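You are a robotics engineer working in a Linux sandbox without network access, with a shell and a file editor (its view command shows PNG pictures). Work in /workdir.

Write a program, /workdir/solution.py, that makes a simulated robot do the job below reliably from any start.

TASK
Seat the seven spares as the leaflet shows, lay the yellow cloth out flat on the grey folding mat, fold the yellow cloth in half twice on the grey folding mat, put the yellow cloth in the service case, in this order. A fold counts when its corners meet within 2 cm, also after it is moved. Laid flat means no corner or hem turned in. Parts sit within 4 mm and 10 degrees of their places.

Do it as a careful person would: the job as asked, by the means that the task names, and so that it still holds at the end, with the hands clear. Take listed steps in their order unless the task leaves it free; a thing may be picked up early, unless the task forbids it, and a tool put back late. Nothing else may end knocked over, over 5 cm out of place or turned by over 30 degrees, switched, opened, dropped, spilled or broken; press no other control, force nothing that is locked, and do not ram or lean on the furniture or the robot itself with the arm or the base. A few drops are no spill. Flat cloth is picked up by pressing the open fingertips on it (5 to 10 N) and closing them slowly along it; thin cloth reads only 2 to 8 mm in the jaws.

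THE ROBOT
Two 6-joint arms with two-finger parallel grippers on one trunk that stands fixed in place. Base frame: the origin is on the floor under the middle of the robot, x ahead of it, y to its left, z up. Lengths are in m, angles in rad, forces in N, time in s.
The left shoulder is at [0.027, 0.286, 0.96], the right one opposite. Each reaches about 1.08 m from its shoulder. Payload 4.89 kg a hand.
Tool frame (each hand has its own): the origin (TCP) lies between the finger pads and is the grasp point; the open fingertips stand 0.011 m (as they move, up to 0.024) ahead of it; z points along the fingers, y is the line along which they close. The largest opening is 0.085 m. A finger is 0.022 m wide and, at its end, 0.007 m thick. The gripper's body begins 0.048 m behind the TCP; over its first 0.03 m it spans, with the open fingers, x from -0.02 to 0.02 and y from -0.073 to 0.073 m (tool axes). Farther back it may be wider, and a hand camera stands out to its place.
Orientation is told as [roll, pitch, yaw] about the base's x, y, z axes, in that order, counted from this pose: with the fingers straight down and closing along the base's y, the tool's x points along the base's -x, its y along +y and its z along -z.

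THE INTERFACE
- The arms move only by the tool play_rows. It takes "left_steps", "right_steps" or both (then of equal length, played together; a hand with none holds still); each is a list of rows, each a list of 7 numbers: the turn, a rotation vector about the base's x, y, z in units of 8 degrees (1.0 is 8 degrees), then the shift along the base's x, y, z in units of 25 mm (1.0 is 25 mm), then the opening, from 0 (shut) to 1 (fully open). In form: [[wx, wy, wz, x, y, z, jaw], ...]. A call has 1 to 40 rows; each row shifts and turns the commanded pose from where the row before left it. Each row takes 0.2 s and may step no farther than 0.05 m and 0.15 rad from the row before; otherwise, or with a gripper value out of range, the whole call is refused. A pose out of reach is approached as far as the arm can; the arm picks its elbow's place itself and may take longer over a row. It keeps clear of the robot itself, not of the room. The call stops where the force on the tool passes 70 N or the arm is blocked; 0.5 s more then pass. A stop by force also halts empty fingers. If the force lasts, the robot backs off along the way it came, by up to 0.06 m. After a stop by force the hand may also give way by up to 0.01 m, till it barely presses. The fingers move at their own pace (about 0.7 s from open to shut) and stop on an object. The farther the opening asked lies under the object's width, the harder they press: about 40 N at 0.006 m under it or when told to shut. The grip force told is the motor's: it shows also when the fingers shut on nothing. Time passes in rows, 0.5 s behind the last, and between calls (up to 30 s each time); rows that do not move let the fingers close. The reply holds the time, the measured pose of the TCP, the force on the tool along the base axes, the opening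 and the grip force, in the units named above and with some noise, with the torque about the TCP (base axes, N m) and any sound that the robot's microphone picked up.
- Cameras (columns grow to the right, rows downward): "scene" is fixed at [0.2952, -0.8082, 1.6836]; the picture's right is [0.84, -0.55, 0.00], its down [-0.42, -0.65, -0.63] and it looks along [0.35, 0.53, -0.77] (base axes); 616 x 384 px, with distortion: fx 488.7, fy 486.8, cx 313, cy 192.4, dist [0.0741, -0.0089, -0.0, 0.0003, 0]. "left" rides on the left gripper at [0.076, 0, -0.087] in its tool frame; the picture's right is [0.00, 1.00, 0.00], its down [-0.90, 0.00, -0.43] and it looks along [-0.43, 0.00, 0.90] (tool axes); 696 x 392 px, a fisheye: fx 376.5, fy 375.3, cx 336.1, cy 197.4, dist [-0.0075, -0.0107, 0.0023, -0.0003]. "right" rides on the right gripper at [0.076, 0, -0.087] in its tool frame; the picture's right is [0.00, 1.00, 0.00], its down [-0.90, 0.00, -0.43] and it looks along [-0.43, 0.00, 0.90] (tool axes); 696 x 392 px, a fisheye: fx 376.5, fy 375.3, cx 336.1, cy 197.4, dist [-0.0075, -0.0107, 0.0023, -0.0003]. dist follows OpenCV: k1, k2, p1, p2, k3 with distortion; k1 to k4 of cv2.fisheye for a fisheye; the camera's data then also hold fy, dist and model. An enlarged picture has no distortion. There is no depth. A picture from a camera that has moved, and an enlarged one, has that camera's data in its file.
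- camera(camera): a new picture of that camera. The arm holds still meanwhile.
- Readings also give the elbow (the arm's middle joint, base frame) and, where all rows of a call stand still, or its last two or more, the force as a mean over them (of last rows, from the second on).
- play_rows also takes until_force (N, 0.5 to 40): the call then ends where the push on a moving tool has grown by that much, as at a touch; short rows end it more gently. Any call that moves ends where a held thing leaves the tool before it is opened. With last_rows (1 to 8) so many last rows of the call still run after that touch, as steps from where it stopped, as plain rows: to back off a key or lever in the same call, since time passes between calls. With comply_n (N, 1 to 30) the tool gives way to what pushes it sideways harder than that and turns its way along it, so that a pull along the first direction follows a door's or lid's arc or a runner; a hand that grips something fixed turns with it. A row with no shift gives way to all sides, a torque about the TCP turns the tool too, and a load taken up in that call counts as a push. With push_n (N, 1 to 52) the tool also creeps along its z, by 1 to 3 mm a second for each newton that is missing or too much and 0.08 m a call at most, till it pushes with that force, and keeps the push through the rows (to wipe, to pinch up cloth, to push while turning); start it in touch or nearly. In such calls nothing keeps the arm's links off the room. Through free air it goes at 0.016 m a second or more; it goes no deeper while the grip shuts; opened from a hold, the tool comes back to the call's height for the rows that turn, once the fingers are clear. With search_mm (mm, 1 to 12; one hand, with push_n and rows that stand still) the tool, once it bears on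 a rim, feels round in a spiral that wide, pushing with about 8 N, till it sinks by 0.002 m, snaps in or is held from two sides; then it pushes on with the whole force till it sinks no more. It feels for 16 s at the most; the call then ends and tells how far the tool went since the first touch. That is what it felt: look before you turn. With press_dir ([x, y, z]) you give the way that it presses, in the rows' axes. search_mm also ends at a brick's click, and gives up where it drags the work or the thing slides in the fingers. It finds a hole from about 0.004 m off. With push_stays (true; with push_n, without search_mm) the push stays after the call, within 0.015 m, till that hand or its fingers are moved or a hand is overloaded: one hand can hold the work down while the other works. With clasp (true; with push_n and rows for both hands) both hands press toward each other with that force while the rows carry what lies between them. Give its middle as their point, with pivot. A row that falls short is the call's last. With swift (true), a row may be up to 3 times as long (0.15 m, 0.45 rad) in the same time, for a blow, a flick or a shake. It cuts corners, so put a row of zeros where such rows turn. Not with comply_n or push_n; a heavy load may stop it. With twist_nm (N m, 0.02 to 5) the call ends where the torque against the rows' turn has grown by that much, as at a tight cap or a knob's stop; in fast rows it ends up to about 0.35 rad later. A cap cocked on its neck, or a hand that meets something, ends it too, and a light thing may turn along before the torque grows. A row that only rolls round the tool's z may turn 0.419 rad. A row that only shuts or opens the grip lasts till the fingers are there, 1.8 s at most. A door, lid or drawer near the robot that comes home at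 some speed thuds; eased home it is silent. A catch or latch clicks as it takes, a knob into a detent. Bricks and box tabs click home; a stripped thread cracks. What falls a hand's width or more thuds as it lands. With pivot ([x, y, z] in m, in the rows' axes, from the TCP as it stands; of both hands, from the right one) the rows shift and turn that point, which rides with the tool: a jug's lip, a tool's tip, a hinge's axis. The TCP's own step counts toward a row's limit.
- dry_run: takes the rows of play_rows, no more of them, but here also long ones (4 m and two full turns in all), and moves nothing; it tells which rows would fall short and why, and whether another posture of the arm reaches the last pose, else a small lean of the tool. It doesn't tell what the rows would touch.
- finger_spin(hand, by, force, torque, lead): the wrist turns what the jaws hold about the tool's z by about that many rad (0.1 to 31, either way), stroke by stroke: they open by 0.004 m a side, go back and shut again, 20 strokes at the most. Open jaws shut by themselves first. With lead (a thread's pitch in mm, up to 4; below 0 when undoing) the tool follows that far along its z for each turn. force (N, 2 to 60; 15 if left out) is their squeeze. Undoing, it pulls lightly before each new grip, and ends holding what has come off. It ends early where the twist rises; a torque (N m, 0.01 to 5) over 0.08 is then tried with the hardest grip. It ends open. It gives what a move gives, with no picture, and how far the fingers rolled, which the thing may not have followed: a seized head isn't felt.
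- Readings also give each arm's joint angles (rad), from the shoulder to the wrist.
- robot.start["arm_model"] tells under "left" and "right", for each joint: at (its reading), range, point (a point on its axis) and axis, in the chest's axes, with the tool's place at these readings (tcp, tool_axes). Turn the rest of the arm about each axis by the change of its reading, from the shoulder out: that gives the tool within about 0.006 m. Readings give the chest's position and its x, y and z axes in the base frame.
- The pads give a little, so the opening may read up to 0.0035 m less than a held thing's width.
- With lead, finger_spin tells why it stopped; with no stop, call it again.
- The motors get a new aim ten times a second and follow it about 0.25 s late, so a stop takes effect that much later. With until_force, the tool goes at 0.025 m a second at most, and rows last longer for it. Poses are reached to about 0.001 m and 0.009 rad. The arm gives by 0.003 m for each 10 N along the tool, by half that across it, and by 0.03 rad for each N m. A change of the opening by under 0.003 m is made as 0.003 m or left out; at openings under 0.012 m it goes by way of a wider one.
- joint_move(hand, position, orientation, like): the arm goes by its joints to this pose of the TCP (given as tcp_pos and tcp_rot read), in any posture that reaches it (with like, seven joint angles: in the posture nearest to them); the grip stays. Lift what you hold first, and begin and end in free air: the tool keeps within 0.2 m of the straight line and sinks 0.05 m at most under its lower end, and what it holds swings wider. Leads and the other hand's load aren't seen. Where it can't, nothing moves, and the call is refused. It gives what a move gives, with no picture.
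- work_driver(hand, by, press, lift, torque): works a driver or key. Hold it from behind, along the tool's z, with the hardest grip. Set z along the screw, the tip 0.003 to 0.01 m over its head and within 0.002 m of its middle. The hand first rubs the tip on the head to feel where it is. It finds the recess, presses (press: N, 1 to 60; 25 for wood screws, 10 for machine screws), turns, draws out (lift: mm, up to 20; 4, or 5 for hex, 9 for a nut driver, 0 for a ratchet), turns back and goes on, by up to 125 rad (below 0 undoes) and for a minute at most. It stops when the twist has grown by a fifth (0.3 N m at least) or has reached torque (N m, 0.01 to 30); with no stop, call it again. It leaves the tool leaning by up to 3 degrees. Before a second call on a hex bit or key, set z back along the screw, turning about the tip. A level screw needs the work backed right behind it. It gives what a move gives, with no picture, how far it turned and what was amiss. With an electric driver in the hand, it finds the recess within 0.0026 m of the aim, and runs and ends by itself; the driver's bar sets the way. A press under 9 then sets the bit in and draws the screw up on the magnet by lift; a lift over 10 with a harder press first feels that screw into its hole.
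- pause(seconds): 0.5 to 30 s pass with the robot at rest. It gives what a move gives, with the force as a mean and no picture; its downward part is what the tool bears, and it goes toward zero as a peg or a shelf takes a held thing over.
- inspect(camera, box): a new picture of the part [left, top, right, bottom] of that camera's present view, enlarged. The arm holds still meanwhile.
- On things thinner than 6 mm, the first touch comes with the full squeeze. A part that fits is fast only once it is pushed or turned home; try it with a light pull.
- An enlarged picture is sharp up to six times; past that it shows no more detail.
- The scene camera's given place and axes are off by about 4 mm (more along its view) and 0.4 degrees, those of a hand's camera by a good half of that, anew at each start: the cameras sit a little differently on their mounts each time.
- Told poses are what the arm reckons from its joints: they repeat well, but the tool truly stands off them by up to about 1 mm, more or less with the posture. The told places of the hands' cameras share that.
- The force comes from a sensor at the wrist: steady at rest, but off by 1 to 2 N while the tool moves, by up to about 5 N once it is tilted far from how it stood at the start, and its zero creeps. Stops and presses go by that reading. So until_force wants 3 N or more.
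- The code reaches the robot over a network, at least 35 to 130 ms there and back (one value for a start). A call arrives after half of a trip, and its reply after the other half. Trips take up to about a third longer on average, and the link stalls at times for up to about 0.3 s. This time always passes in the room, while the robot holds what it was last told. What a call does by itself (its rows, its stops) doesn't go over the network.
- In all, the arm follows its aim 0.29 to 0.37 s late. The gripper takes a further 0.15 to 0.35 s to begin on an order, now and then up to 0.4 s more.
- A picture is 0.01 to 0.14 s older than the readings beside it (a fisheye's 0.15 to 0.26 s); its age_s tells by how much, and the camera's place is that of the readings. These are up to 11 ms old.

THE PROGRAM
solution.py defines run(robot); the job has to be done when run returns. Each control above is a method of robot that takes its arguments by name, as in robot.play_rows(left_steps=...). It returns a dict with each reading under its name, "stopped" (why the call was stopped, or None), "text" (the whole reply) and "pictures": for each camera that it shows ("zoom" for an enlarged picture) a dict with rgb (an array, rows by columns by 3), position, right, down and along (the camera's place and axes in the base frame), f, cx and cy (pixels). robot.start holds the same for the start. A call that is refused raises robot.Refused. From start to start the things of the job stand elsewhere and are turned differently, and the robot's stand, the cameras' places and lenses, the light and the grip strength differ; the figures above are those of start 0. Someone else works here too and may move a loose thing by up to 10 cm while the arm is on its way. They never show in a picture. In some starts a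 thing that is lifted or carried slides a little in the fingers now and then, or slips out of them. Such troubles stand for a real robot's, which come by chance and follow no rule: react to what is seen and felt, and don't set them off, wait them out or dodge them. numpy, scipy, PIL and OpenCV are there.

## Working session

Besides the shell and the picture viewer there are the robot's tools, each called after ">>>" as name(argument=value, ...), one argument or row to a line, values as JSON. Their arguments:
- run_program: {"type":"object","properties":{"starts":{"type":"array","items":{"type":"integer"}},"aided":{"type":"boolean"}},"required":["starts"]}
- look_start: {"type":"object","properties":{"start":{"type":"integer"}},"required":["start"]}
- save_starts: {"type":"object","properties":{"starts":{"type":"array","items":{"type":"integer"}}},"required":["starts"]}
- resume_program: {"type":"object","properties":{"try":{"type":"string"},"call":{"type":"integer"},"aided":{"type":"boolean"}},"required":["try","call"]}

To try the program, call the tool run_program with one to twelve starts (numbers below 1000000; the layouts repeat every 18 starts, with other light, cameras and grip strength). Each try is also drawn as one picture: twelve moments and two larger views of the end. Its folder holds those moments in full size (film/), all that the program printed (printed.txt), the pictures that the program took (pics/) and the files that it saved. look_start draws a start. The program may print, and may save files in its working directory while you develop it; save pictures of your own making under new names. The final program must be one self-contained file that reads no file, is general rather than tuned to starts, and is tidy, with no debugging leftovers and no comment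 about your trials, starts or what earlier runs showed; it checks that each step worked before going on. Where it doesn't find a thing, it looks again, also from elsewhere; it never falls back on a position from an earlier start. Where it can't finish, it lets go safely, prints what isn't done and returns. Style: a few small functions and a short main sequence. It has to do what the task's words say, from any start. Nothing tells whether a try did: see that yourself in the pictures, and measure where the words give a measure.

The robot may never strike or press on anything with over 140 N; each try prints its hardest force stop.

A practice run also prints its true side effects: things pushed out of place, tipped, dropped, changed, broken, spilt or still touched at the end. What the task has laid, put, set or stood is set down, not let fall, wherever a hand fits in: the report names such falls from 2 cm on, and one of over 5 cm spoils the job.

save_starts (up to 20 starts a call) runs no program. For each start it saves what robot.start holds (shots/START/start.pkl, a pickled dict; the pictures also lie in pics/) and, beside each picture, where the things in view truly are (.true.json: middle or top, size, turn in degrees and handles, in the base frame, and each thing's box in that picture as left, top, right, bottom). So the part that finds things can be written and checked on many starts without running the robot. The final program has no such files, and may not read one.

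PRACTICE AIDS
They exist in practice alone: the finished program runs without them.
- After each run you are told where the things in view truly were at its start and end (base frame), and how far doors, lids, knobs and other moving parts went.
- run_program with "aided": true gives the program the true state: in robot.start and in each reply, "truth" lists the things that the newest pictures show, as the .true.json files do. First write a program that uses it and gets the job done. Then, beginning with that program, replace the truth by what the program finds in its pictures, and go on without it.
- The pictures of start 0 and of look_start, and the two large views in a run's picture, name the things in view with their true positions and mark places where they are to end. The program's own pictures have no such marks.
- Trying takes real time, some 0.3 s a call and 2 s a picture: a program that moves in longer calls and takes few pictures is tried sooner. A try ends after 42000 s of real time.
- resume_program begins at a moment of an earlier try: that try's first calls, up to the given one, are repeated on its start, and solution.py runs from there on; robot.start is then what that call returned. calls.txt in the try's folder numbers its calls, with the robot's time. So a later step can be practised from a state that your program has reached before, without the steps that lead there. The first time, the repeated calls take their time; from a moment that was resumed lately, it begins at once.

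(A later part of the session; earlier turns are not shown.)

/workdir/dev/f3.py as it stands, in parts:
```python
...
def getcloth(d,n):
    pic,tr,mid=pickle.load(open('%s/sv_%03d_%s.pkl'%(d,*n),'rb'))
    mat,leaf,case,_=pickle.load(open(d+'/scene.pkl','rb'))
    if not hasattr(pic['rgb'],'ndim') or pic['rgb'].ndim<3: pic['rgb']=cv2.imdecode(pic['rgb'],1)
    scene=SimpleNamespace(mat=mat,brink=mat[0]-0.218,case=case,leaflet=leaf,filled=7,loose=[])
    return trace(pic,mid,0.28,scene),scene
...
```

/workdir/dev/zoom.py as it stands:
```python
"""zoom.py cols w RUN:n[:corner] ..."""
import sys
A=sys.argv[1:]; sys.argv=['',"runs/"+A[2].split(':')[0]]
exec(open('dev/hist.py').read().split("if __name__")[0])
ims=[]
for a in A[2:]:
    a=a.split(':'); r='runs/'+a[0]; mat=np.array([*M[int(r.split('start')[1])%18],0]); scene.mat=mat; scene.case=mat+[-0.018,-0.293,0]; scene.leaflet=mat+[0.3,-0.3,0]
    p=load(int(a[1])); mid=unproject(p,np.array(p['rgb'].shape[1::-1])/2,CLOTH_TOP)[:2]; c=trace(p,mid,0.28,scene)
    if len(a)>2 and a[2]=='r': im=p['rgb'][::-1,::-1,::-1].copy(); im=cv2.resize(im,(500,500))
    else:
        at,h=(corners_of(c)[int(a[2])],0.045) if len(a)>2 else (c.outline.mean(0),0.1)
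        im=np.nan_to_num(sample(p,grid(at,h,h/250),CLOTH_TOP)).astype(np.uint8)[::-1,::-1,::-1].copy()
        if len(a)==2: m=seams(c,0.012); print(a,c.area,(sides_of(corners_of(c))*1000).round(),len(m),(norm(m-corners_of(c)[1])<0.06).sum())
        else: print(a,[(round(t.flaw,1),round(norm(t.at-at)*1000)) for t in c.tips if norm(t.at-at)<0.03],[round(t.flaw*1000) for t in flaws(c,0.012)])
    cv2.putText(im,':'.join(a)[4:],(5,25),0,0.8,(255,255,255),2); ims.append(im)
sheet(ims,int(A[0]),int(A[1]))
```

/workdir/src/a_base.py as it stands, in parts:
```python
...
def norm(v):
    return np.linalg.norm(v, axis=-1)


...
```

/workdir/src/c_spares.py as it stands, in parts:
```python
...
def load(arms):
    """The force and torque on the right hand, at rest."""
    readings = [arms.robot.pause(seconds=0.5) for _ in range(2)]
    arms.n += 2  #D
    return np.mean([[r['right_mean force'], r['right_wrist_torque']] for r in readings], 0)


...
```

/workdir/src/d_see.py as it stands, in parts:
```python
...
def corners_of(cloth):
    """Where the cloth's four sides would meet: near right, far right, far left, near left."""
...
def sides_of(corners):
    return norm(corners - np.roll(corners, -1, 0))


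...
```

View /tmp/a.png

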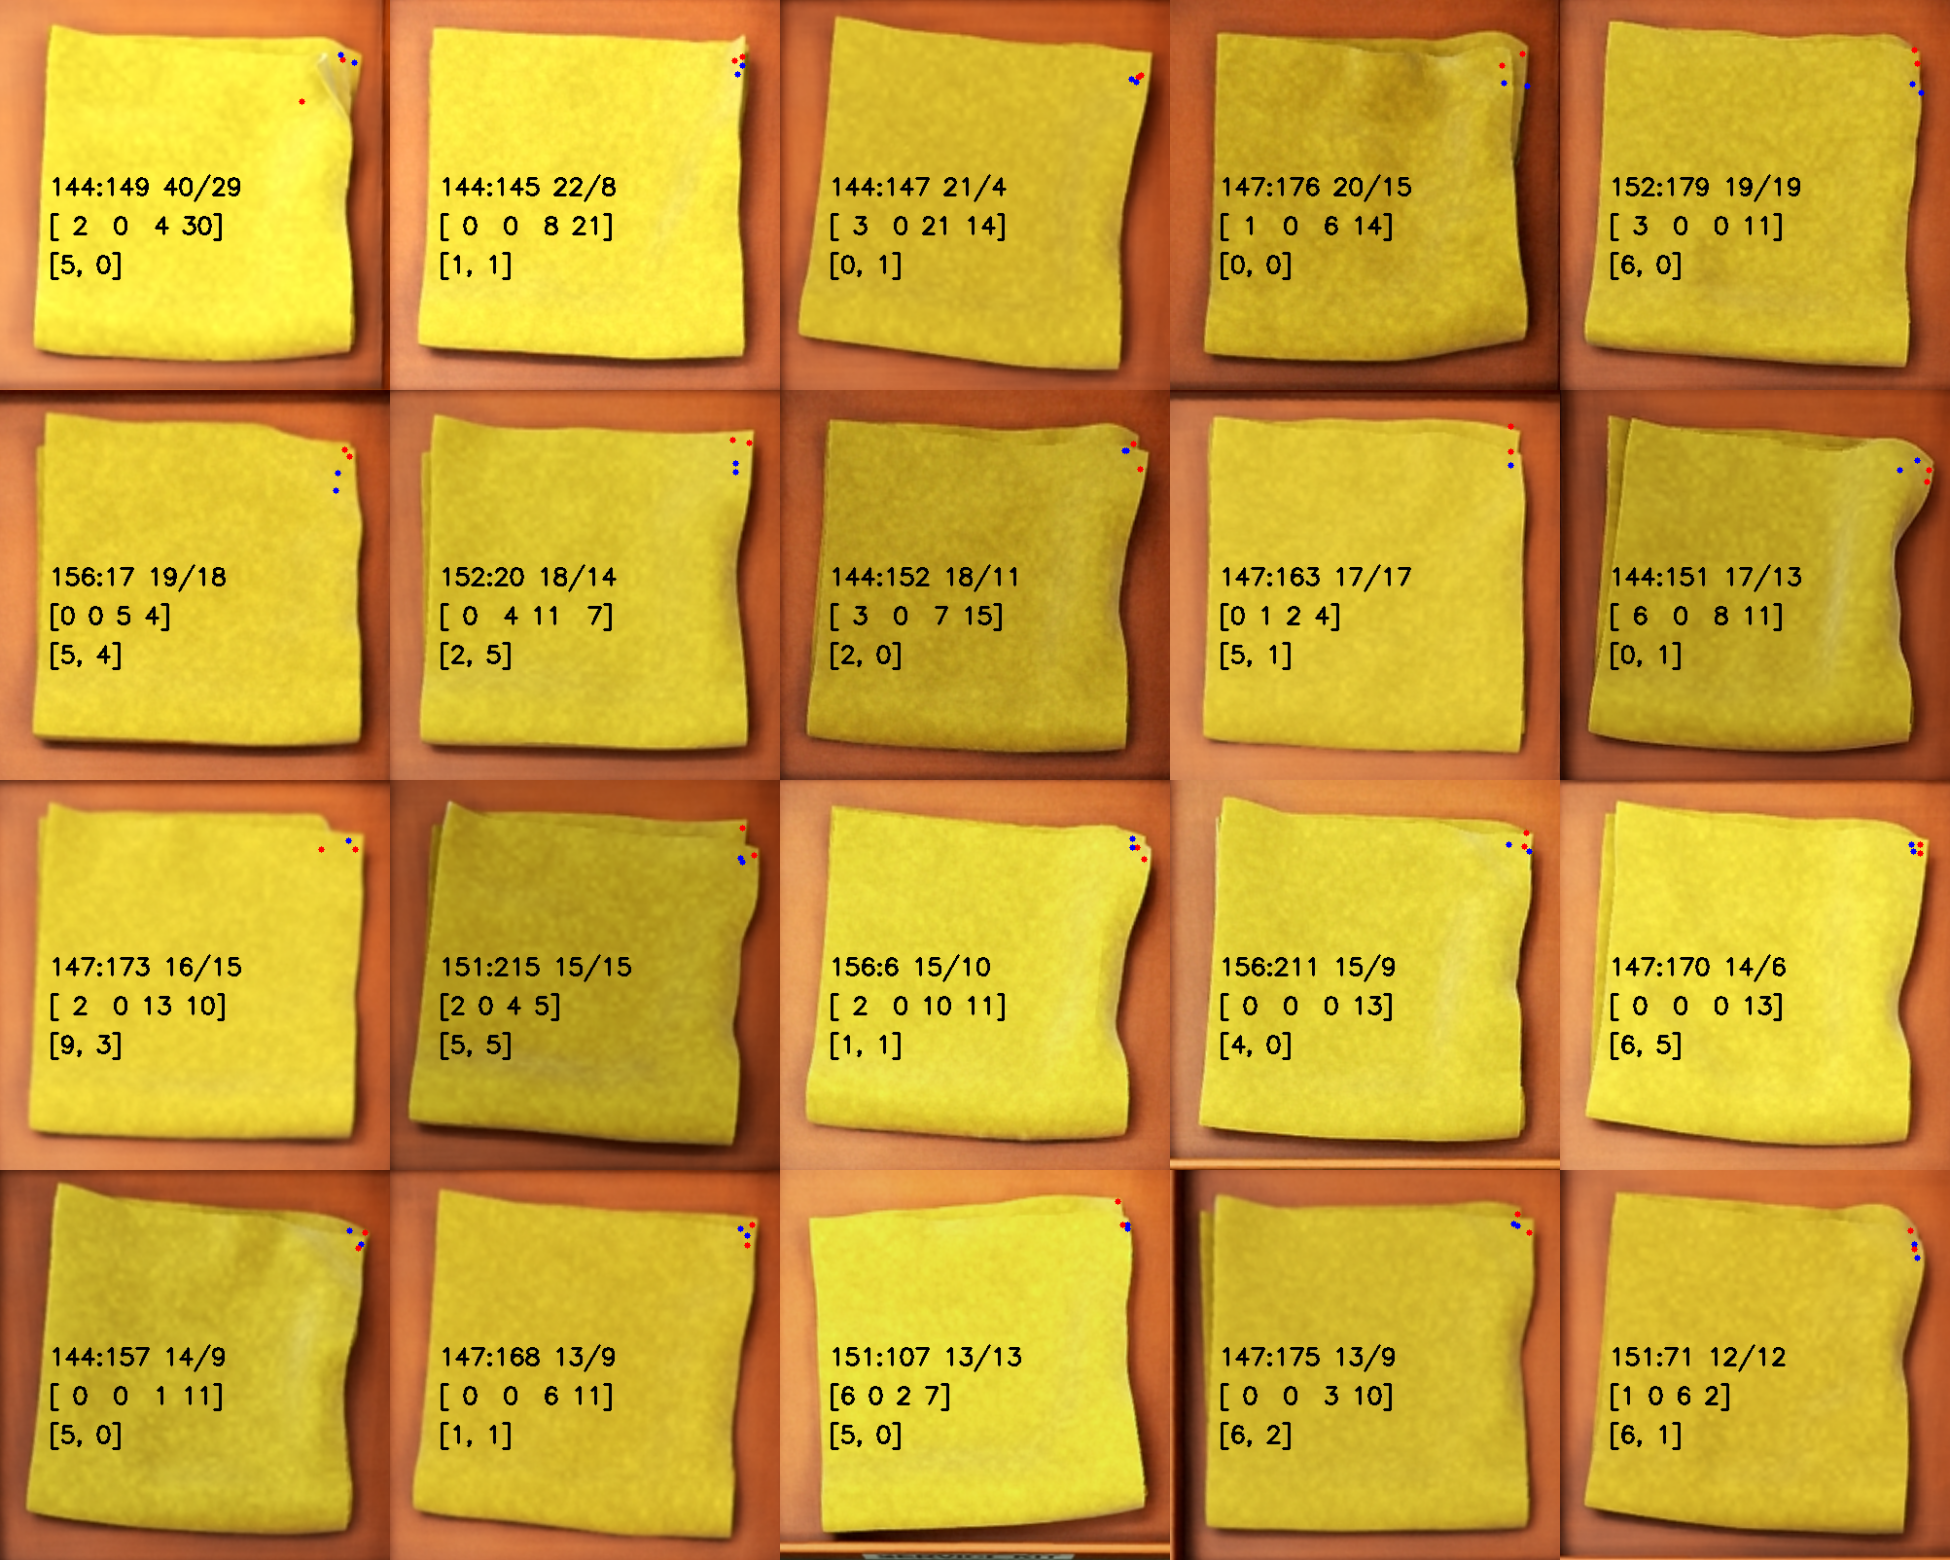

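```bash
cd /workdir && cat > dev/f7.py <<'EOF'
import sys
sys.argv=['','999']
exec(open('dev/f3.py').read().split('def job')[0])
R=[r for r in pickle.load(open('/tmp/f5.pkl','rb'))]
gap=lambda C:np.linalg.norm(C[:,None]-C,axis=2).max()*1000
R=[r for r in R if gap(r['C2'])<45]
R.sort(key=lambda r:-gap(r.get('C3',r['C2'])[:,:2]))
def job(r):
    a,scene=getcloth(r['dir'],r['n1']); b,_=getcloth(r['dir'],r['n2']); A,B=corners_of(a),corners_of(b)
    d=(r['C2'][r['near']].mean(0)-r['C2'][r['far']].mean(0))*1000
    out=np.array([-cv2.pointPolygonTest(np.float32(a.outline),tuple(map(float,p)),True) for p in b.outline])*1000
    return '%-13s sl%2d F2 %2.0f/%2.0f end %s d %+3.0f %+3.0f | grow fr %+3.0f %+3.0f fl %+3.0f %+3.0f | max %2.0f near %2.0f area %4.0f | len %3.0f'%(r['dir'][5:],r['sl'],gap(r['C2']),gap(r['C2'][:,:2]),'%2.0f/%2.0f'%(gap(r['C3']),gap(r['C3'][:,:2])) if 'C3' in r else '  -  ',*d[:2],*((B-A)[1:3].ravel()*1000),out.max(),out[norm(b.outline-B[1])<0.02].max(),out.clip(0).sum(),sides_of(A)[0]*1000)
with Pool(8) as p: print('\n'.join(p.map(job,R)))
EOF
python3 dev/f7.py
```

```text
144_start149  sl45 F2 38/31 end 40/29 d -13  +6 | grow fr  +2  +5 fl  +0  +1 | max  4 near  4 area  303 | len 279
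156_start2    sl40 F2 26/26 end   -   d +17  -5 | grow fr  +7  -0 fl  +7  -0 | max 10 near  6 area 1314 | len 279
151_start17   sl25 F2 28/22 end   -   d  +9  +3 | grow fr +11  +0 fl  +7  +0 | max 14 near 14 area 1750 | len 282
156_start233  sl28 F2 21/21 end   -   d  +4  +5 | grow fr  +9  -1 fl  +6  +1 | max  9 near  8 area 1461 | len 277
152_start179  sl28 F2 24/24 end 19/19 d +16  +8 | grow fr +12  -0 fl  +6  +4 | max 12 near 12 area 1525 | len 279
156_start17   sl28 F2 16/11 end 19/18 d +11  -1 | grow fr  +6  -0 fl  +7  +1 | max  8 near  7 area 1263 | len 280
147_start163  sl60 F2 13/12 end 17/17 d  +2  +0 | grow fr  +9  +2 fl +18  +2 | max 18 near 11 area 2918 | len 281
147_start176  sl45 F2 14/11 end 20/15 d  +0  +2 | grow fr  +9  +0 fl  +3  +1 | max 10 near 10 area 1072 | len 278
147_start173  sl45 F2 16/15 end 16/15 d  -6  +4 | grow fr  +7  -1 fl  +4  +1 | max  6 near  6 area  818 | len 279
151_start215  sl25 F2 20/19 end 15/15 d +10  +4 | grow fr +12  -1 fl  +6  +0 | max 14 near 14 area 1660 | len 278
144_start158  sl45 F2 23/15 end   -   d  +4  +5 | grow fr +10  +2 fl  +8  +1 | max 14 near 14 area 1667 | len 275
152_start20   sl40 F2 12/11 end 18/14 d +10  +0 | grow fr  +2  +0 fl  +6  +1 | max  9 near  5 area  937 | len 282
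144_start151  sl60 F2 17/16 end 17/13 d  -8  -9 | grow fr  +1  -4 fl  -1  +2 | max  7 near  7 area  601 | len 277
151_start107  sl25 F2 13/13 end 13/13 d  +6  -1 | grow fr +13  -0 fl  +0  +2 | max 12 near 12 area 1364 | len 273
151_start71   sl25 F2 13/13 end 12/12 d  +7  +0 | grow fr  +9  +2 fl  +5  +3 | max 10 near 10 area 1108 | len 279
144_start152  sl60 F2 13/11 end 18/11 d  -1  -6 | grow fr  +8  -2 fl  +1  +1 | max  8 near  8 area  876 | len 281
152_start53   sl28 F2 13/13 end 12/11 d  +9  +5 | grow fr  +9  +1 fl  +9  +3 | max 10 near  8 area 1486 | len 276
156_start6    sl60 F2 10/ 9 end 15/10 d  -1  -4 | grow fr  +2  -4 fl  +0  +2 | max  5 near  5 area  657 | len 279
147_start162  sl45 F2 11/11 end 12/10 d  +7  +2 | grow fr  +9  +1 fl +10  +3 | max 11 near  9 area 1523 | len 283
152_start32   sl48 F2 11/11 end 11/10 d  +5  +2 | grow fr  +9  +2 fl  +5  +2 | max  9 near  9 area 1142 | len 278
147_start164  sl35 F2 10/10 end 10/10 d  +8  +1 | grow fr  +6  -0 fl  +8  +3 | max  8 near  8 area 1309 | len 279
156_start35   sl28 F2 10/10 end   -   d  +8  +2 | grow fr  +6  +1 fl  +8  +1 | max  9 near  6 area 1142 | len 278
156_start211  sl60 F2 12/ 9 end 15/ 9 d  +4  +4 | grow fr +10  +1 fl  +4  +2 | max  9 near  9 area 1102 | len 279
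147_start172  sl45 F2 10/ 6 end  9/ 9 d  +2  -2 | grow fr  +4  -2 fl  +7  +0 | max  7 near  6 area 1053 | len 281
147_start175  sl60 F2 13/ 8 end 13/ 9 d  +1  +1 | grow fr  +6  +2 fl  +2  +3 | max  7 near  7 area  800 | len 278
147_start168  sl60 F2 14/ 9 end 13/ 9 d  -1  -2 | grow fr  +3  +1 fl  +2  +2 | max  6 near  6 area  601 | len 279
156_start1    sl60 F2 12/ 7 end 10/ 9 d  +4  +2 | grow fr  +9  +2 fl  +8  +2 | max  9 near  9 area 1436 | len 279
144_start157  sl60 F2 13/10 end 14/ 9 d  +0  -3 | grow fr  +4  +2 fl  +7  +4 | max  7 near  7 area  978 | len 278
147_start165  sl60 F2 10/ 7 end  9/ 9 d  -1  -3 | grow fr  +5  +2 fl  +5  +5 | max  6 near  5 area 1038 | len 283
156_start3    sl60 F2  8/ 8 end  9/ 9 d  +1  -1 | grow fr  +7  +3 fl  +7  +3 | max  8 near  7 area 1146 | len 280
144_start145  sl60 F2 16/ 8 end 22/ 8 d  +3  -1 | grow fr  +4  -1 fl +10  +1 | max  9 near  3 area 1304 | len 277
147_start174  sl60 F2  7/ 4 end 11/ 8 d  +4  +0 | grow fr  +7  +1 fl  +6  +2 | max  7 near  6 area 1135 | len 277
144_start160  sl60 F2  8/ 6 end 10/ 8 d  +2  -2 | grow fr  +4  +0 fl  +4  +3 | max  9 near  9 area 1019 | len 279
156_start14   sl48 F2  9/ 8 end   -   d  +4  +1 | grow fr  +8  +2 fl  +3  +2 | max  8 near  7 area 1099 | len 278
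152_start161  sl28 F2 14/13 end  9/ 8 d  +4  -7 | grow fr  +4  -3 fl  +7  +2 | max 10 near 10 area 1325 | len 278
147_start170  sl60 F2 13/ 8 end 14/ 6 d  +0  -4 | grow fr  +5  +0 fl  +8  +3 | max  8 near  6 area 1224 | len 282
144_start148  sl60 F2  9/ 4 end 11/ 5 d  +0  -1 | grow fr  +4  +1 fl  +4  +0 | max  5 near  3 area  725 | len 276
144_start147  sl60 F2 11/ 2 end 21/ 4 d  +1  +1 | grow fr  +6  +2 fl  +7  +2 | max  7 near  6 area 1105 | len 277
156_start214  sl60 F2  9/ 4 end   -   d  +1  +0 | grow fr  +6  +2 fl  +0  +2 | max  5 near  5 area  618 | len 276
156_start9    sl52 F2  7/ 6 end  6/ 4 d  -1  -2 | grow fr  +2  -1 fl  +1  +2 | max  4 near  4 area  437 | len 279
```

```bash
cd /workdir && python3 dev/zoom.py 3 500 157_start230:572:1 157_start230:587 157_start230:607 157_start232:395:1 157_start232:407 157_start232:428; cat src/c_spares.py
```

```text
['157_start230', '572', '1'] [(np.float64(0.7), 5)] []
['157_start230', '587'] 0.24882375501956233 [128. 139. 138. 140.] 8 0
['157_start230', '607'] 0.23953086632706871 [124. 135. 141. 137.] 0 0
['157_start232', '395', '1'] [(np.float64(0.7), 4)] []
['157_start232', '407'] 0.26363108415349956 [140. 142. 139. 139.] 0 0
['157_start232', '428'] 0.26075951017318344 [144. 134. 140. 138.] 0 0


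# ---------------------------------------------------------------- finding the mat, the case and the spares

# Per spare, in m: radius, height, width between the pads, height of the fingertips over its foot.
SPARES = {'filter': (0.012, 0.049, 0.024, 0.027), 'grease': (0.020, 0.045, 0.040, 0.024),
          'oil': (0.015, 0.085, 0.030, 0.030), 'shock': (0.010, 0.061, 0.016, 0.034),
          'relay': (0.019, 0.044, 0.028, 0.024), 'cup': (0.015, 0.043, 0.014, 0.026)}
# Its bands from foot to top, in mm: from, to, radius, colour.
BANDS = {'filter': [(0, 8, 12, 'black'), (8, 41, 11.5, 'amber'), (41, 49, 12, 'black')],
         'grease': [(0, 34, 19.7, 'white'), (34, 45, 20, 'black')],
         'oil': [(0, 20, 15, 'white'), (20, 46, 15, 'red'), (46, 55, 13, 'white'), (61, 70, 8.4, 'red')],
         'shock': [(0, 28, 8, 'black'), (33, 45, 8, 'black'), (55, 61, 6, 'white')],
         'relay': [(0, 7, 14, 'black'), (7, 44, 13.5, 'orange')],
         'cup': [(0, 26, 13.5, 'blue'), (26, 38, 8.3, 'brown')]}
LOOKS = {
    ('filter', 'upright'): [(45, circle(12), 'edge', 2), (49, circle(7), 'dark', 1), (25, circle(9), 'green', -1),
                            (49, circle(17), 'dark', -0.4), (49, circle(4), 'pale', -1)],
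    ('grease', 'upright'): [(40, circle(20), 'edge', 1.5), (45, circle(16), 'grey', 1), (45, circle(4), 'pale', 0.5),
                            (20, circle(16), 'green', -1), (45, circle(16), 'pale', -0.7)],
    ('oil', 'upright'): [(48, circle(15), 'edge', 1), (67, circle(8.4), 'edge', 1), (70, circle(6), 'red', 1),
                         (53, circle(12.5), 'pale', 0.6), (20, circle(11), 'green', -1)],
    ('shock', 'upright'): [(58, circle(6), 'edge', 2), (61, circle(3.5), 'pale', 1), (61, circle(9), 'pale', -0.7),
                           (20, circle(5), 'green', -1), (20, circle(6), 'brown', -1), (20, circle(6), 'blue', -1)],
    ('relay', 'upright'): [(43, box(13.4, 13.4), 'edge', 2), (44, box(10, 10), 'orange', 1),
                           (22, circle(10), 'green', -1), (30, circle(28), 'orange', -0.4)],
    ('cup', 'upright'): [(19, circle(14), 'edge', 1), (43, circle(4.3), 'edge', 0.5), (19, circle(12), 'blue', 1.2),
                         (37, circle(5), 'blue', -0.6), (37, circle(5), 'green', -1)],
    ('grease', 'inverted'): [(42, circle(19.7), 'edge', 2), (45, circle(15), 'pale', 1), (45, circle(5), 'dark', -1)],
    ('relay', 'inverted'): [(42, box(14, 14), 'edge', 2), (44, box(10, 10), 'dark', 1), (44, box(18, 18), 'dark', -1)]}


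def lying_looks(name):
    """Marks of a spare on its side, about its middle, with its top toward +x."""
    axis, middle = max(band[2] for band in BANDS[name]), SPARES[name][1] * 500
    marks = []
    for a, b, r, colour in BANDS[name]:
        a, b, top = a - middle, b - middle, axis + 0.95 * r
        sides = [np.vstack([stroke((a, y), (b, y)) for y in (-out, out)]) for out in (r, r + 5)]
        ends = np.vstack([stroke((x, -0.6 * r), (x, 0.6 * r)) for x in (a, b)])
        marks += [(top if name == 'relay' else axis, sides[0], 'edge', (b - a) / 25), (top, ends, 'edge', 0.7),
                  (top, box(0.35 * (b - a), 0.55 * r, (a + b) / 2), colour, 1), (axis, sides[1], colour, -0.4)]
    return marks


def middle_height(name, slope):
    """How high the middle of a fallen spare is, with its top rising by slope."""
    (cos, sin), middle = along(slope), SPARES[name][1] * 500
    return max(middle * abs(sin), *[r * cos + (middle - end) * sin for *ends, r, _ in BANDS[name] for end in ends]) / 1000


def leaning_looks(name, slope):
    """Marks of a spare that leans on something, about its middle, with its top toward +x."""
    (cos, sin), marks = along(slope), []
    for a, b, r, colour in BANDS[name]:
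        half, (x, z) = (b - a) / 2 * cos, [0, 1000 * middle_height(name, slope)] + ((a + b) / 2 - SPARES[name][1] * 500) * along(slope)
        sides = [np.vstack([stroke((x - half, y), (x + half, y)) for y in (-out, out)]) for out in (r, r + 5)]
        marks += [(z, sides[0], 'edge', (b - a) / 20), (z + r * cos, box(0.5 * half, 0.5 * r, x - r * sin), colour, 1), (z, sides[1], colour, -0.4)]
    return marks


LOOKS.update({(name, 'lying'): lying_looks(name) for name in SPARES})
LOOKS['cup', 'lying'][0] = (14, stroke((-19, -14), (-19, 14)), 'blue', 1)
LOOKS['cup', 'lying'] += [(14, box(17, 18, -8), 'blue', -1)]
LOOKS['grease', 'lying'] += [(38, box(3, 14, 17), 'white', -1), (38, box(14, 12, -6), 'white', 1)]
# The leaflet's order, with each pocket's place on the case (mm) and its outline.
POCKETS = [('filter', (122.5, -62), circle(13.4)), ('grease', (119.5, 0), circle(21.4)),
           ('oil', (122.5, 62), circle(16.4)), ('shock', (64.5, -24), circle(9.4)),
           ('relay', (64.5, 23), box(15.4, 15.4)), ('cup', (66.5, -69), circle(16.4)), ('cup', (66.5, 69), circle(16.4))]
FOAM = [(19, shape + np.r_[spot, 0, 0] / 1000, 'rim', 1) for _, spot, shape in POCKETS]
CASE = [(22, box(152, 96), 'edge', 2), (10, box(70, 70, -59), 'orange', 1),
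        (19, stroke((94, -80), (94, 80)), 'dark', 1), (0, box(175, 119), 'orange', -1)]
MAT = [(2, box(178, 178), 'edge', 1), (2, box(165, 165), 'grey', 1), (2, box(165, 165), 'green', -0.5),
       (0, box(190, 190), 'green', 0.5)]
BRINK = [(0, stroke((0, -150), (0, 150)), 'edge', 1), (0, stroke((5, -150), (5, 150)), 'green', 1),
         (0, stroke((-5, -150), (-5, 150)), 'green', -1)]
LEAFLET = [(0, stroke((0, -210), (0, 210)), 'edge', 1), (10, stroke((4, -205), (4, 205)), 'pale', 1),
           (0, stroke((-12, -200), (-12, 200)), 'pale', -0.7), (0, stroke((-12, -200), (-12, 200)), 'green', 0.5),
           *[(10, stroke((4, y - 8), (4, y + 8)), 'pale', 0.2 if abs(y) < 210 else -0.3) for y in (-220, -200, 200, 220)]]
MAT_TOP, CASE_FLOOR, FOAM_TOP = TABLE + 0.002, TABLE + 0.004, TABLE + 0.019
Spare = namedtuple('Spare', 'name pose state floor sure slope', defaults=('upright', TABLE, True, 0))


def search(arms, hand, marks, name, near=None):
    """Find a large thing from high up, from elsewhere if the first view does not show it."""
    side = 1 if hand == 'left' else -1
    for x, y in (0.42, 0.25), (0.6, 0.2), (0.5, 0.45), (0.55, 0.02):
        arms.go(hand, dict(p=[x, side * y, TABLE + 0.46], yaw=0))
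        mid, reach = (np.array([x + 0.2, side * y]), 0.45) if near is None else (near, 0.2)
        score, pose = locate([arms.look(hand)], marks, mid, reach, 0.003, range(-30, 31, 3))
        log('   search', name, score, pose)  #D
        if score > 0.6:
            return pose
    raise Unfinished(f'the {name} was not found')


def balance(arms, hand, mat):
    """Take out a camera's colour cast, so that the mat shows in its bluish grey."""
    pic = arms.view(hand, np.r_[mat[:2], MAT_TOP], 0.2, 0.36, back=0.06)
    grey = np.nanmedian(sample(pic, grid(mat, 0.14, 0.005), MAT_TOP), (0, 1))
    arms.tint[hand] *= grey[1] / grey * [0.93, 1, 0.985]
    log('   tint', hand, arms.tint[hand])  #D


def find_mat(arms):
    """Find the mat and the table's front edge, and calibrate the left camera on the mat's corners."""
    mat = search(arms, 'left', MAT, 'folding mat')
    balance(arms, 'left', mat)
    pics = [arms.view('left', np.r_[mat[:2], MAT_TOP], 0.27, height, yaw, back=0.06)
            for height, yaw in ((0.36, 0), (0.36, 90), (0.22, 90), (0.22, -90), (0.36, -90))]
    _, mat = locate(pics, MAT[:1], mat, 0.015, 0.001, mat[2] + np.arange(-3, 3.1, 0.5))
    corners = [((2, np.vstack([stroke((-15 * a, 0), (-70 * a, 0)), stroke((0, -15 * b), (0, -70 * b))]), 'edge', 1),
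                0.1775 * np.array([a, b])) for a in (1, -1) for b in (1, -1)]
    arms.mount['left'], mat = calibrate(pics, corners, mat, 0.0004)
    log('   mat', mat, [t['top'] for t in arms.thing('mat')])  #D
    score, brink = locate([trued(pic, arms.mount['left']) for pic in pics], BRINK, mat[:2] - [0.24, 0], 0.06, 0.001)
    log('   brink', score, brink, brink[0] - mat[0])  #D
    if score < 0.4:
        raise Unfinished("the table's edge was not found")
    return mat, brink[0]


def pocket(k, case):
    return np.r_[placed(np.divide(POCKETS[k][1], 1000), case), case[2]]


def foam_view(arms, case, height=0.17, yaw=0):
    return arms.view('right', np.r_[placed([0.094, 0], case), FOAM_TOP], 0.12, height, yaw, back=0)


def sight_case(pic, case, filled=0):
    """The case's pose from its rim and empty pockets, or None if they are not about where they were."""
    marks = FOAM[filled:] + [(24, box(152, 96), 'edge', 1)]
    score, rough = locate([pic], marks, case, 0.03, 0.0008, case[2] + np.arange(-6, 6.1, 1))
    _, pose = locate([pic], marks, rough, 0.003, 0.00025, rough[2] + np.arange(-1.2, 1.3, 0.2))
    log('   case', round(score, 2), pose)  #D
    return pose if score > 0.4 else None


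def find_case(arms, filled=0, case=None):
    """The case's pose; it is searched for if it is not where it last stood."""
    for yaw in 0, -90, 90, 0:
        rough = search(arms, 'right', CASE, 'service case') if case is None else case
        pic = foam_view(arms, rough, yaw=yaw) if FOAM[filled:] else arms.view('right', np.r_[rough[:2], FOAM_TOP], 0.2, 0.32, yaw)
        case = sight_case(pic, rough, filled)
        if case is not None:
            return case
    raise Unfinished('the pockets of the case were not found')


def calibrate_on_case(arms, case):
    pics = [foam_view(arms, case, height, yaw) for height, yaw in ((0.14, 0), (0.14, -90), (0.28, -90), (0.28, 90), (0.14, 90))]
    landmarks = [((19, shape, 'rim', 1), np.divide(spot, 1000)) for _, spot, shape in POCKETS]
    arms.mount['right'], case = calibrate(pics, landmarks, case, 0.0002)
    return case


def off_mat(places, scene):
    """How far places lie outside the mat's edge."""
    return abs(local(places, scene.mat)).max(-1) - 0.178


def floor_at(places, scene):
    """The height of what a spare would lie on."""
    x, y = np.moveaxis(local(places, scene.case), -1, 0)
    in_case = (abs(x) < 0.152) & (abs(y) < 0.096)
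    return np.select([in_case & (x > 0.035), in_case, off_mat(places, scene) < 0], [FOAM_TOP, CASE_FLOOR, MAT_TOP], TABLE)


def off_limits(places, scene):
    """Where no loose spare can be: the leaflet, which has pictures of them, and the pockets already filled."""
    x, y = np.moveaxis(local(places, scene.leaflet), -1, 0)
    filled = [norm(places - pocket(k, scene.case)[:2]) < 0.012 for k in range(scene.filled)]
    return np.any([(x > -0.008) & (abs(y) < 0.228 + np.clip(x, 0, 0.06)), *filled], 0)


def turns_of(name, state, step):
    return np.arange(0, 360 if state == 'lying' else 90 if name == 'relay' else 1, step)


def spot_spares(arms, scene, mid, names, fallen=False):
    """Likely places of the named spares, best first, from three views round mid; fallen also seeks toppled ones."""
    pics = [arms.view('right', np.r_[mid + [dx, dy], TABLE], 0.27, 0.38, yaw, 5)
            for dx, dy, yaw in ((0.04, 0.05, 55), (-0.04, 0, 0), (0.04, -0.02, -55))]
    pickle.dump((list(map(small, pics)), mid, scene.case, names, arms.truth), open('fs_%03d.pkl' % arms.n, 'wb'))  #D
    half, px = (0.27, 0.0015) if fallen else (0.36, 0.0012)
    places = grid(mid, half, px)
    floors = floor_at(places, scene)
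    on_table = match(pics, [(0, circle(30), 'green', 1)], mid, half, px)[0] > 0.3
    free = (on_table | fallen & (floors > TABLE)) & ~off_limits(places, scene)
    scores = {name: np.max([match(pics, marks, mid, half, px, turns_of(*kind, 15), floor).max(0) * (abs(floors - floor) < 0.01)
                            for kind, marks in LOOKS.items() if kind[0] == name and (fallen or kind[1] == 'upright')
                            for floor in (TABLE, FOAM_TOP)[:1 + fallen]], 0) for name in set(names)}
    found, names = [], list(names)
    while names:
        name = max(names, key=lambda name: (scores[name] * free).max())
        best = np.unravel_index((scores[name] * free).argmax(), free.shape)
        log('   spare', name, scores[name][best].round(2), places[best])  #D
        if (scores[name] * free)[best] > (0.3 if fallen else 0.4):
            found.append(Spare(name, np.r_[places[best], 0]))
            free &= norm(places - places[best]) > 0.025
        names.remove(name)
    return found


def filter_heading(pics, pose, floor):
    """Where a lying filter's top points: only at its foot a groove dims the end of the yellow paper."""
    strip = placed(np.dstack(np.meshgrid(np.arange(-0.021, 0.021, 0.0001), np.linspace(-0.003, 0.003, 20))), pose)
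    vote = 0
    for pic in pics:
        yellow = np.nan_to_num(sample(pic, strip, floor + 0.0235).mean(0) @ [1, 0, -1])
        paper = yellow[yellow >= 0.3 * np.median(yellow)]
        vote += paper[-10:-2].mean() / paper[-30:-15].mean() - paper[2:10].mean() / paper[15:30].mean()
    log('   filter vote', vote)  #D
    return pose[2] + 180 * (vote < 0)


def examine(arms, scene, name, at, doubtful):
    """The named spare near a point, exactly, from two close views; None if it is not there.
    Where an attempt has failed, it is also tested for leaning on something."""
    for _ in range(2):
        pics = [arms.view('right', np.r_[at[:2], TABLE + 0.03], 0.075, 0.17, yaw, back=0) for yaw in (-50, 50)]
        under = float(floor_at(at[:2], scene))
        fits = [(*locate(pics, marks, at, 0.03, 0.001, turns_of(*kind, 10), floor), kind, floor) for kind, marks in LOOKS.items()
                for floor in {under, min(under, CASE_FLOOR) if kind[1] == 'upright' else under}]
        score, pose, kind, floor = max(fits, key=lambda fit: fit[0] + 0.12 * (fit[2][0] == name))
        log('   examine', arms.n, name, pose, floor, ['%s %s %.2f' % (*f[2], f[0]) for f in sorted(fits, key=lambda f: -f[0])[:3]], [((t['centre'][:2] - pose[:2]) * 1000, t['tilt']) for t in arms.thing(name) if norm(t['centre'][:2] - pose[:2]) < 0.04])  #D
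        if kind[0] != name or score < 0.4 or off_limits(pose[:2], scene):
            return None
        if norm(pose[:2] - at[:2]) < 0.015 and floor_at(pose[:2], scene) == under:
            break
        at = pose
    if doubtful and score < 0.55:
        fits = [(*locate(pics, leaning_looks(name, slope), pose, 0.035, 0.001, range(0, 360, 10)), slope) for slope in (-25, 30, 50)]
        best, leaning, slope = max(fits, key=lambda fit: fit[0])
        log('   leaning', best, leaning, slope)  #D
        if best > score - 0.04:
            return Spare(name, leaning, 'lying', slope=slope)
    turns = pose[2] + np.arange(-7.5, 7.6, 1.5) if len(turns_of(*kind, 10)) > 1 else (0,)
    _, pose = locate(pics, LOOKS[kind], pose, 0.002, 0.00025, turns, floor)
    if kind[1] != 'upright': pickle.dump((list(map(small, pics)), name, kind, pose, floor, arms.truth), open('ex_%03d.pkl' % arms.n, 'wb'))  #D
    if kind == ('filter', 'lying'):
        pose[2] = filter_heading(pics, pose, floor)
    return Spare(name, pose, kind[1], floor, score > 0.55 or floor == TABLE)


def tries_at(at, failures, within=0.008):
    return sum(norm(at[:2] - failure[:2]) < within for failure in failures)


def find_spare(arms, scene, name, guesses, failures):
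    """A spare at a guessed place or wherever it has got to, but not where three attempts have failed."""
    areas = [guess[:2] for guess in guesses[:1]]
    areas += list(placed([[0.03, -0.23], [0.03, 0.1], [0.03, -0.5], [0.28, -0.3], [0.03, 0.4]], scene.case))
    wider = (spare.pose for mid in areas for spare in spot_spares(arms, scene, mid, [name] * 4, fallen=True))
    for at in chain(guesses, wider):
        spare = tries_at(at, failures) < 3 and examine(arms, scene, name, at, tries_at(at, failures, 0.04))
        if spare and tries_at(spare.pose, failures) < 3:
            return spare
    raise Unfinished(f'the {name} was not found')


# ---------------------------------------------------------------- seating the spares

DROP = []  #D
def grip_height(name, floor):
    return floor + SPARES[name][3] + tip_ahead(SPARES[name][2])


def obstacles(scene):
    """Points (x, y, z) on the case's walls, the leaflet and the other spares."""
    walls = [np.linspace((x, -0.094), (x, 0.094), 40) for x in (-0.15, 0.035, 0.15)]
    walls += [np.linspace((-0.15, y), (0.15, y), 60) for y in (-0.094, 0.094)]
    points = [(*at, TABLE + 0.024) for at in placed(np.vstack(walls), scene.case)]
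    points += [(*placed([0.36 * z, y], scene.leaflet), TABLE + z) for z in (0.03, 0.08, 0.14) for y in np.linspace(-0.22, 0.22, 45)]
    seated = [Spare(POCKETS[k][0], pocket(k, scene.case), floor=CASE_FLOOR) for k in range(scene.filled)]
    for name, pose, _, floor, *_ in scene.loose + seated:
        radius, height = SPARES[name][:2]
        for r, z in (radius, min(height, 0.024 if name == 'cup' else 0.058)), (0.008, height):
            points += [(*pose[:2] + r * along(a), floor + z) for a in range(0, 360, 20)]
    return np.array(points)


def clearance(at, yaw, opening, tips, scene):
    """The least room round the open hand with its fingertips at height tips, up to 2 cm."""
    points = obstacles(scene)
    points = points[points[:, 2] > tips]
    x, y = abs(local(points, np.r_[at[:2], yaw])).T
    up = points[:, 2] - tips
    out = np.minimum(0.073, opening / 2 + np.interp(up, [0, 0.02, 0.04, 0.06], [0.008, 0.011, 0.026, 0.05]))
    return np.maximum(x - np.interp(up, [0.025, 0.04], [0.012, 0.02]), y - out).min(initial=0.02)


def best_yaw(spare, gap, scene):
    """The hand's yaw with the most room round a standing spare."""
    _, _, width, tips = SPARES[spare.name]
    yaws = wrap(spare.pose[2], 90) + np.array([-90, 0, 90]) if spare.name == 'relay' else np.arange(-90, 91, 10)
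    return max(yaws[abs(yaws) < 105],
               key=lambda yaw: clearance(spare.pose, yaw, width + gap, spare.floor + tips - 0.003, scene) - 2e-5 * abs(yaw))


def holds(arms, name):
    return abs(arms.width('right') - SPARES[name][2]) < 0.0045


def let_go(arms, gap=0.01):
    arms.go('right', dict(w=min(OPEN, arms.width('right') + gap)))
    arms.go('right', dict(by=[0, 0, 0.09]), step=0.02)


def lower(arms, at, z, **goal):
    """Lower the right hand until it feels something; gives how far over z that is."""
    arms.go('right', dict(p=[*at, z - 0.011], **goal), step=0.002, until_force=4)
    return arms.pos('right')[2] - z


def pick(arms, spare, scene):
    """Grip a standing spare, checking on the way down that it is still there; tells whether it is in the hand."""
    name, pose, _, floor, *_ = spare
    _, height, width, _ = SPARES[name]
    arms.go('right', dict(p=[*pose[:2], TABLE + 0.15], yaw=best_yaw(spare, 0.018, scene), w=width + 0.018),
            dict(p=[*pose[:2], floor + min(height, 0.055) + 0.03]), step=0.03)
    pic = arms.look('right', np.r_[pose[:2], floor + 0.04], 0.04)
    still_there, _ = locate([pic], LOOKS[name, 'upright'], pose, 0.004, 0.0004, (pose[2],), floor)
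    log('   still %.2f' % still_there)  #D
    if still_there > 0.15 and arms.go('right', dict(p=[*pose[:2], grip_height(name, floor)]), step=0.005, until_force=5):
        arms.go('right', dict(w=width - 0.012))
        arms.say('grip', 'right')  #D
        if holds(arms, name):
            return True
    let_go(arms)
    return False


def carry(arms, to, yaw, scene, radius, below):
    """Carry a spare that ends below under the hand over a point, as low as may be; tells whether it is still held."""
    start, points, width = arms.pos('right')[:2], obstacles(scene), arms.width('right')

    def needed(via):
        path = np.vstack([np.linspace(start, via, 40), np.linspace(via, to, 40)])
        gap = norm(points[:, None, :2] - path).min(1)
        return max([TABLE + 0.024 + below, *points[gap < radius + 0.006, 2] + below,
                    *points[gap < width / 2 + 0.03, 2] + tip_ahead(width)]) + 0.012

    via = min([(start + to) / 2 + r * along(a) for r in (0, 0.04, 0.08) for a in range(90, 271, 45)], key=needed)
    z = needed(via)
    log('   carry foot %.3f' % (z - below - TABLE), via - (start + to) / 2)  #D
    for goal in dict(p=[*start, z]), dict(p=[*via, z], yaw=yaw), dict(p=[*to, z]):
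        if not arms.go('right', goal, step=0.022) and arms.reading['stopped'] or arms.width('right') < arms.jaw['right'] + 0.004:
            arms.say('LOST', 'right')  #D
            return False
        if DROP and scene.filled not in DROP and np.random.default_rng(arms.n + int(start[0] * 1e5)).random() < (0.3 if goal['p'][0] == start[0] else 1):  #D
            DROP.append(scene.filled); arms.go('right', dict(by=[*(to - via) * 0.6 * (arms.n % 3 > 0) * ('yaw' in goal), 0.005], tilt=(25, 10))); arms.go('right', dict(w=0.07)); arms.go('right', dict(by=[0, 0, 0.03], tilt=(0, 0))); return False  #D
    return True


def load(arms):
    """The force and torque on the right hand, at rest."""
    readings = [arms.robot.pause(seconds=0.5) for _ in range(2)]
    arms.n += 2  #D
    return np.mean([[r['right_mean force'], r['right_wrist_torque']] for r in readings], 0)


def insert(arms, name, at):
    """Lower the held spare into its pocket. Where it lands on the rim, the wrist's torque tells on which side."""
    z = grip_height(name, CASE_FLOOR)
    spots = at + np.array([r * along(a) for r, n in ((0, 1), (0.0017, 6), (0.0034, 12)) for a in np.arange(n) * 360 / n])
    odds = -norm(spots - at) / 0.002
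    for _ in range(5):
        spot = spots[odds.argmax()]
        arms.go('right', dict(p=[*spot, z + 0.024]), step=0.015)
        free = load(arms)
        high = lower(arms, spot, z)
        arms.say('down %.1f' % (high * 1000), 'right')  #D
        if high > 0.003 and holds(arms, name):
            arms.move({'right': {}, 'n': 6}, push_n=7, push_stays=True)
            force, torque = load(arms) - free
            contact = (np.array([-torque[1], torque[0]]) - (z - CASE_FLOOR) * force[:2]) / max(force[2], 5)
            arms.say('push %.1f' % ((arms.pos('right')[2] - z) * 1000), 'right'); log('     lever', contact * 1000)  #D
            if name == 'filter' or norm(contact) < 0.004:
                arms.move({'right': {}, 'n': 6}, push_n=25)
                arms.say('firm %.1f' % ((arms.pos('right')[2] - z) * 1000), 'right')  #D
            odds -= 10 * (norm(spots - spot) < 0.001) + (spots - spot) @ contact / (norm(spots - spot) + 0.001) / 0.005
        if not holds(arms, name) or arms.pos('right')[2] - z < 0.0095:
            return holds(arms, name)
    return False


def press_home(arms, name, at):
    """Press a spare to the floor of its pocket with the shut fingers; tells whether its top ends at the right height."""
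    z = CASE_FLOOR + SPARES[name][1] + tip_ahead(0)
    arms.go('right', dict(p=[*at, z + 0.035], w=0), dict(p=[*at, z + 0.016]), step=0.015)
    high = lower(arms, at, z)
    for force in 20, 35, 50:
        arms.say('top %.1f' % (high * 1000), 'right')  #D
        if high > 0.0015:
            arms.move({'right': {}, 'n': 8}, push_n=force)
            arms.go('right', dict(p=[*at, z + high + 0.003]))
            high = lower(arms, at, z)
        else: break  #D
    arms.go('right', dict(by=[0, 0, 0.06]), step=0.02)
    return -0.008 < high < 0.003


def seat(arms, spare, scene):
    """Bring a standing spare into the next pocket; tells whether it sits. If it will not go in, it is put back."""
    name, target = spare.name, pocket(scene.filled, scene.case)
    if norm(spare.pose[:2] - target[:2]) < 0.003 and spare.floor == CASE_FLOOR:
        return press_home(arms, name, target[:2])
    if not pick(arms, spare, scene):
        return False
    home_yaw, yaw = arms.angles('right')[0], best_yaw(Spare(name, target, floor=CASE_FLOOR), 0.01, scene)
    size = SPARES[name][0], grip_height(name, 0)
    inserted = carry(arms, target[:2], yaw, scene, *size) and insert(arms, name, target[:2])
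    if not inserted and holds(arms, name) and carry(arms, spare.pose[:2], home_yaw, scene, *size):
        lower(arms, spare.pose[:2], grip_height(name, spare.floor))
    let_go(arms)
    return inserted and press_home(arms, name, target[:2])


def fetch(arms, spare, scene, bench, tries):
    """Lay a fallen spare along the bench, a free spot of the mat; tells whether the grip found it."""
    name, pose, state, floor, _, slope = spare
    height, across = SPARES[name][1], max(band[2] for band in BANDS[name]) / 500
    tips = floor + (middle_height(name, slope) - across / 2 + 0.003 if state == 'lying' else height - 0.018)
    grips = [(placed([x * height, 0], pose), 0, across + 0.014) for x in (0, -0.2, 0.2, -0.45, 0.45)]
    if height < 0.07:
        length = height if state == 'lying' else across
        grips[3:3] = [(placed([0, y], pose), 90, length + 0.014) for y in (0, -0.008, 0.008)]
    grips.sort(key=lambda grip: -min(0.002, clearance(grip[0], pose[2] + grip[1], grip[2], tips + 0.003, scene)))
    at, turn, opening = grips[2 * tries]
    arms.go('right', dict(p=[*at, TABLE + 0.15], yaw=wrap(pose[2] + turn + 25, 180) - 25, w=opening), dict(p=[*at, tips + 0.06]))
    arms.go('right', dict(p=[*at, tips + tip_ahead(opening - 0.02)]), step=0.004, until_force=5)
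    z = arms.pos('right')[2] - floor
    arms.go('right', dict(w=0))
    arms.say('fetch', 'right')  #D
    gripped = arms.width('right') > 0.006
    if gripped and carry(arms, bench[:2], bench[2] + turn, scene, height / 2 + norm(at - pose[:2]), z):
        arms.go('right', dict(p=[*bench[:2], MAT_TOP + z + 0.02]), step=0.02)
        lower(arms, bench[:2], MAT_TOP + z)
    let_go(arms, 0.016)
    return gripped


def roll_over(arms, spare, yaw):
    """Turn a spare on the bench by a quarter turn: an inverted one onto its side, a lying one onto its foot."""
    name, pose, state, *_ = spare
    radius, height, _, _ = SPARES[name]
    if state == 'lying':
        yaw, ahead, before, after = 35 + wrap(pose[2] - 35), 0.034 - height / 2, max(0.026, radius + 0.008), 0.034
    else:
        ahead, before, after = 0.012, 0.036, radius + 0.012
    at = placed([ahead, 0], np.r_[pose[:2], yaw])
    arms.go('right', dict(p=[*at, TABLE + 0.12], yaw=yaw, w=2 * radius + 0.02), dict(tilt=(-50, 0)),
            dict(p=[*at, MAT_TOP + before + 0.04], tilt=(-50, 0)))
    arms.go('right', dict(p=[*at, MAT_TOP + before], tilt=(-50, 0)), step=0.004, until_force=5)
    arms.go('right', dict(w=0))
    arms.say('roll', 'right')  #D
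    arms.go('right', dict(by=[0, 0, 0.025]), dict(p=[*at, MAT_TOP + after + 0.018], tilt=(40, 0)), step=0.015)
    lower(arms, at, MAT_TOP + after, tilt=(40, 0))
    arms.say('rolled', 'right')  #D
    let_go(arms, 0.03)
    arms.go('right', dict(p=[*at, TABLE + 0.15]))


def seat_next(arms, scene):
    """Seat the leaflet's next spare; if it has fallen over, it is first stood up on the mat."""
    names = [name for name, _, _ in POCKETS[scene.filled:]]
    bench = placed([-0.07, -0.055], scene.mat)
    bench = np.r_[bench, heading(bench - ARM_ROOT['right'][:2]) - 95]
    guesses, failures, stale = [], [], all(other.name != names[0] for other in scene.loose)
    for _ in range(18):
        if stale:
            scene.loose, stale = spot_spares(arms, scene, placed([0.03, -0.23], scene.case), names), False
        spare = find_spare(arms, scene, names[0], guesses + [other.pose for other in scene.loose if other.name == names[0]], failures)
        scene.loose = [other for other in scene.loose if norm(other.pose[:2] - spare.pose[:2]) > 0.02]
        period = 180 if spare.state == 'lying' else 90 if spare.name == 'relay' else 1
        if spare.state == 'upright':
            sits = seat(arms, spare, scene)
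            log('SEAT', scene.filled, spare.name, _, sits)  #D
            guesses, stale, scene.filled = [arms.pos('right')], True, scene.filled + sits
            scene.case = find_case(arms, scene.filled, scene.case)
            if sits:
                return
            failures += [spare.pose] * (1 if spare.sure else 2)
            continue
        if norm(spare.pose[:2] - bench[:2]) < 0.04 and abs(wrap(spare.pose[2] - bench[2], period)) < 11:
            roll_over(arms, spare, bench[2])
        elif not fetch(arms, spare, scene, bench, tries_at(spare.pose, failures)):
            failures += [spare.pose] * (1 if spare.sure else 2)
        guesses = [arms.pos('right')]
    raise Unfinished(f'the {names[0]} could not be seated')


def survey(arms):
    """Find the mat, the table's edge, the leaflet and the case, and calibrate both hand cameras on them."""
    arms.move({hand: dict(by=[0, 0, TABLE + 0.46 - arms.pos(hand)[2]]) for hand in HANDS})
    arms.park('right')
    mat, brink = find_mat(arms)
    arms.park('left')
    balance(arms, 'right', mat)
    case = calibrate_on_case(arms, find_case(arms))
    leaflet = search(arms, 'right', LEAFLET, 'leaflet', placed([0.36, 0.03], case))
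    return SimpleNamespace(mat=mat, brink=brink, leaflet=leaflet, case=case, loose=[], filled=0)
```

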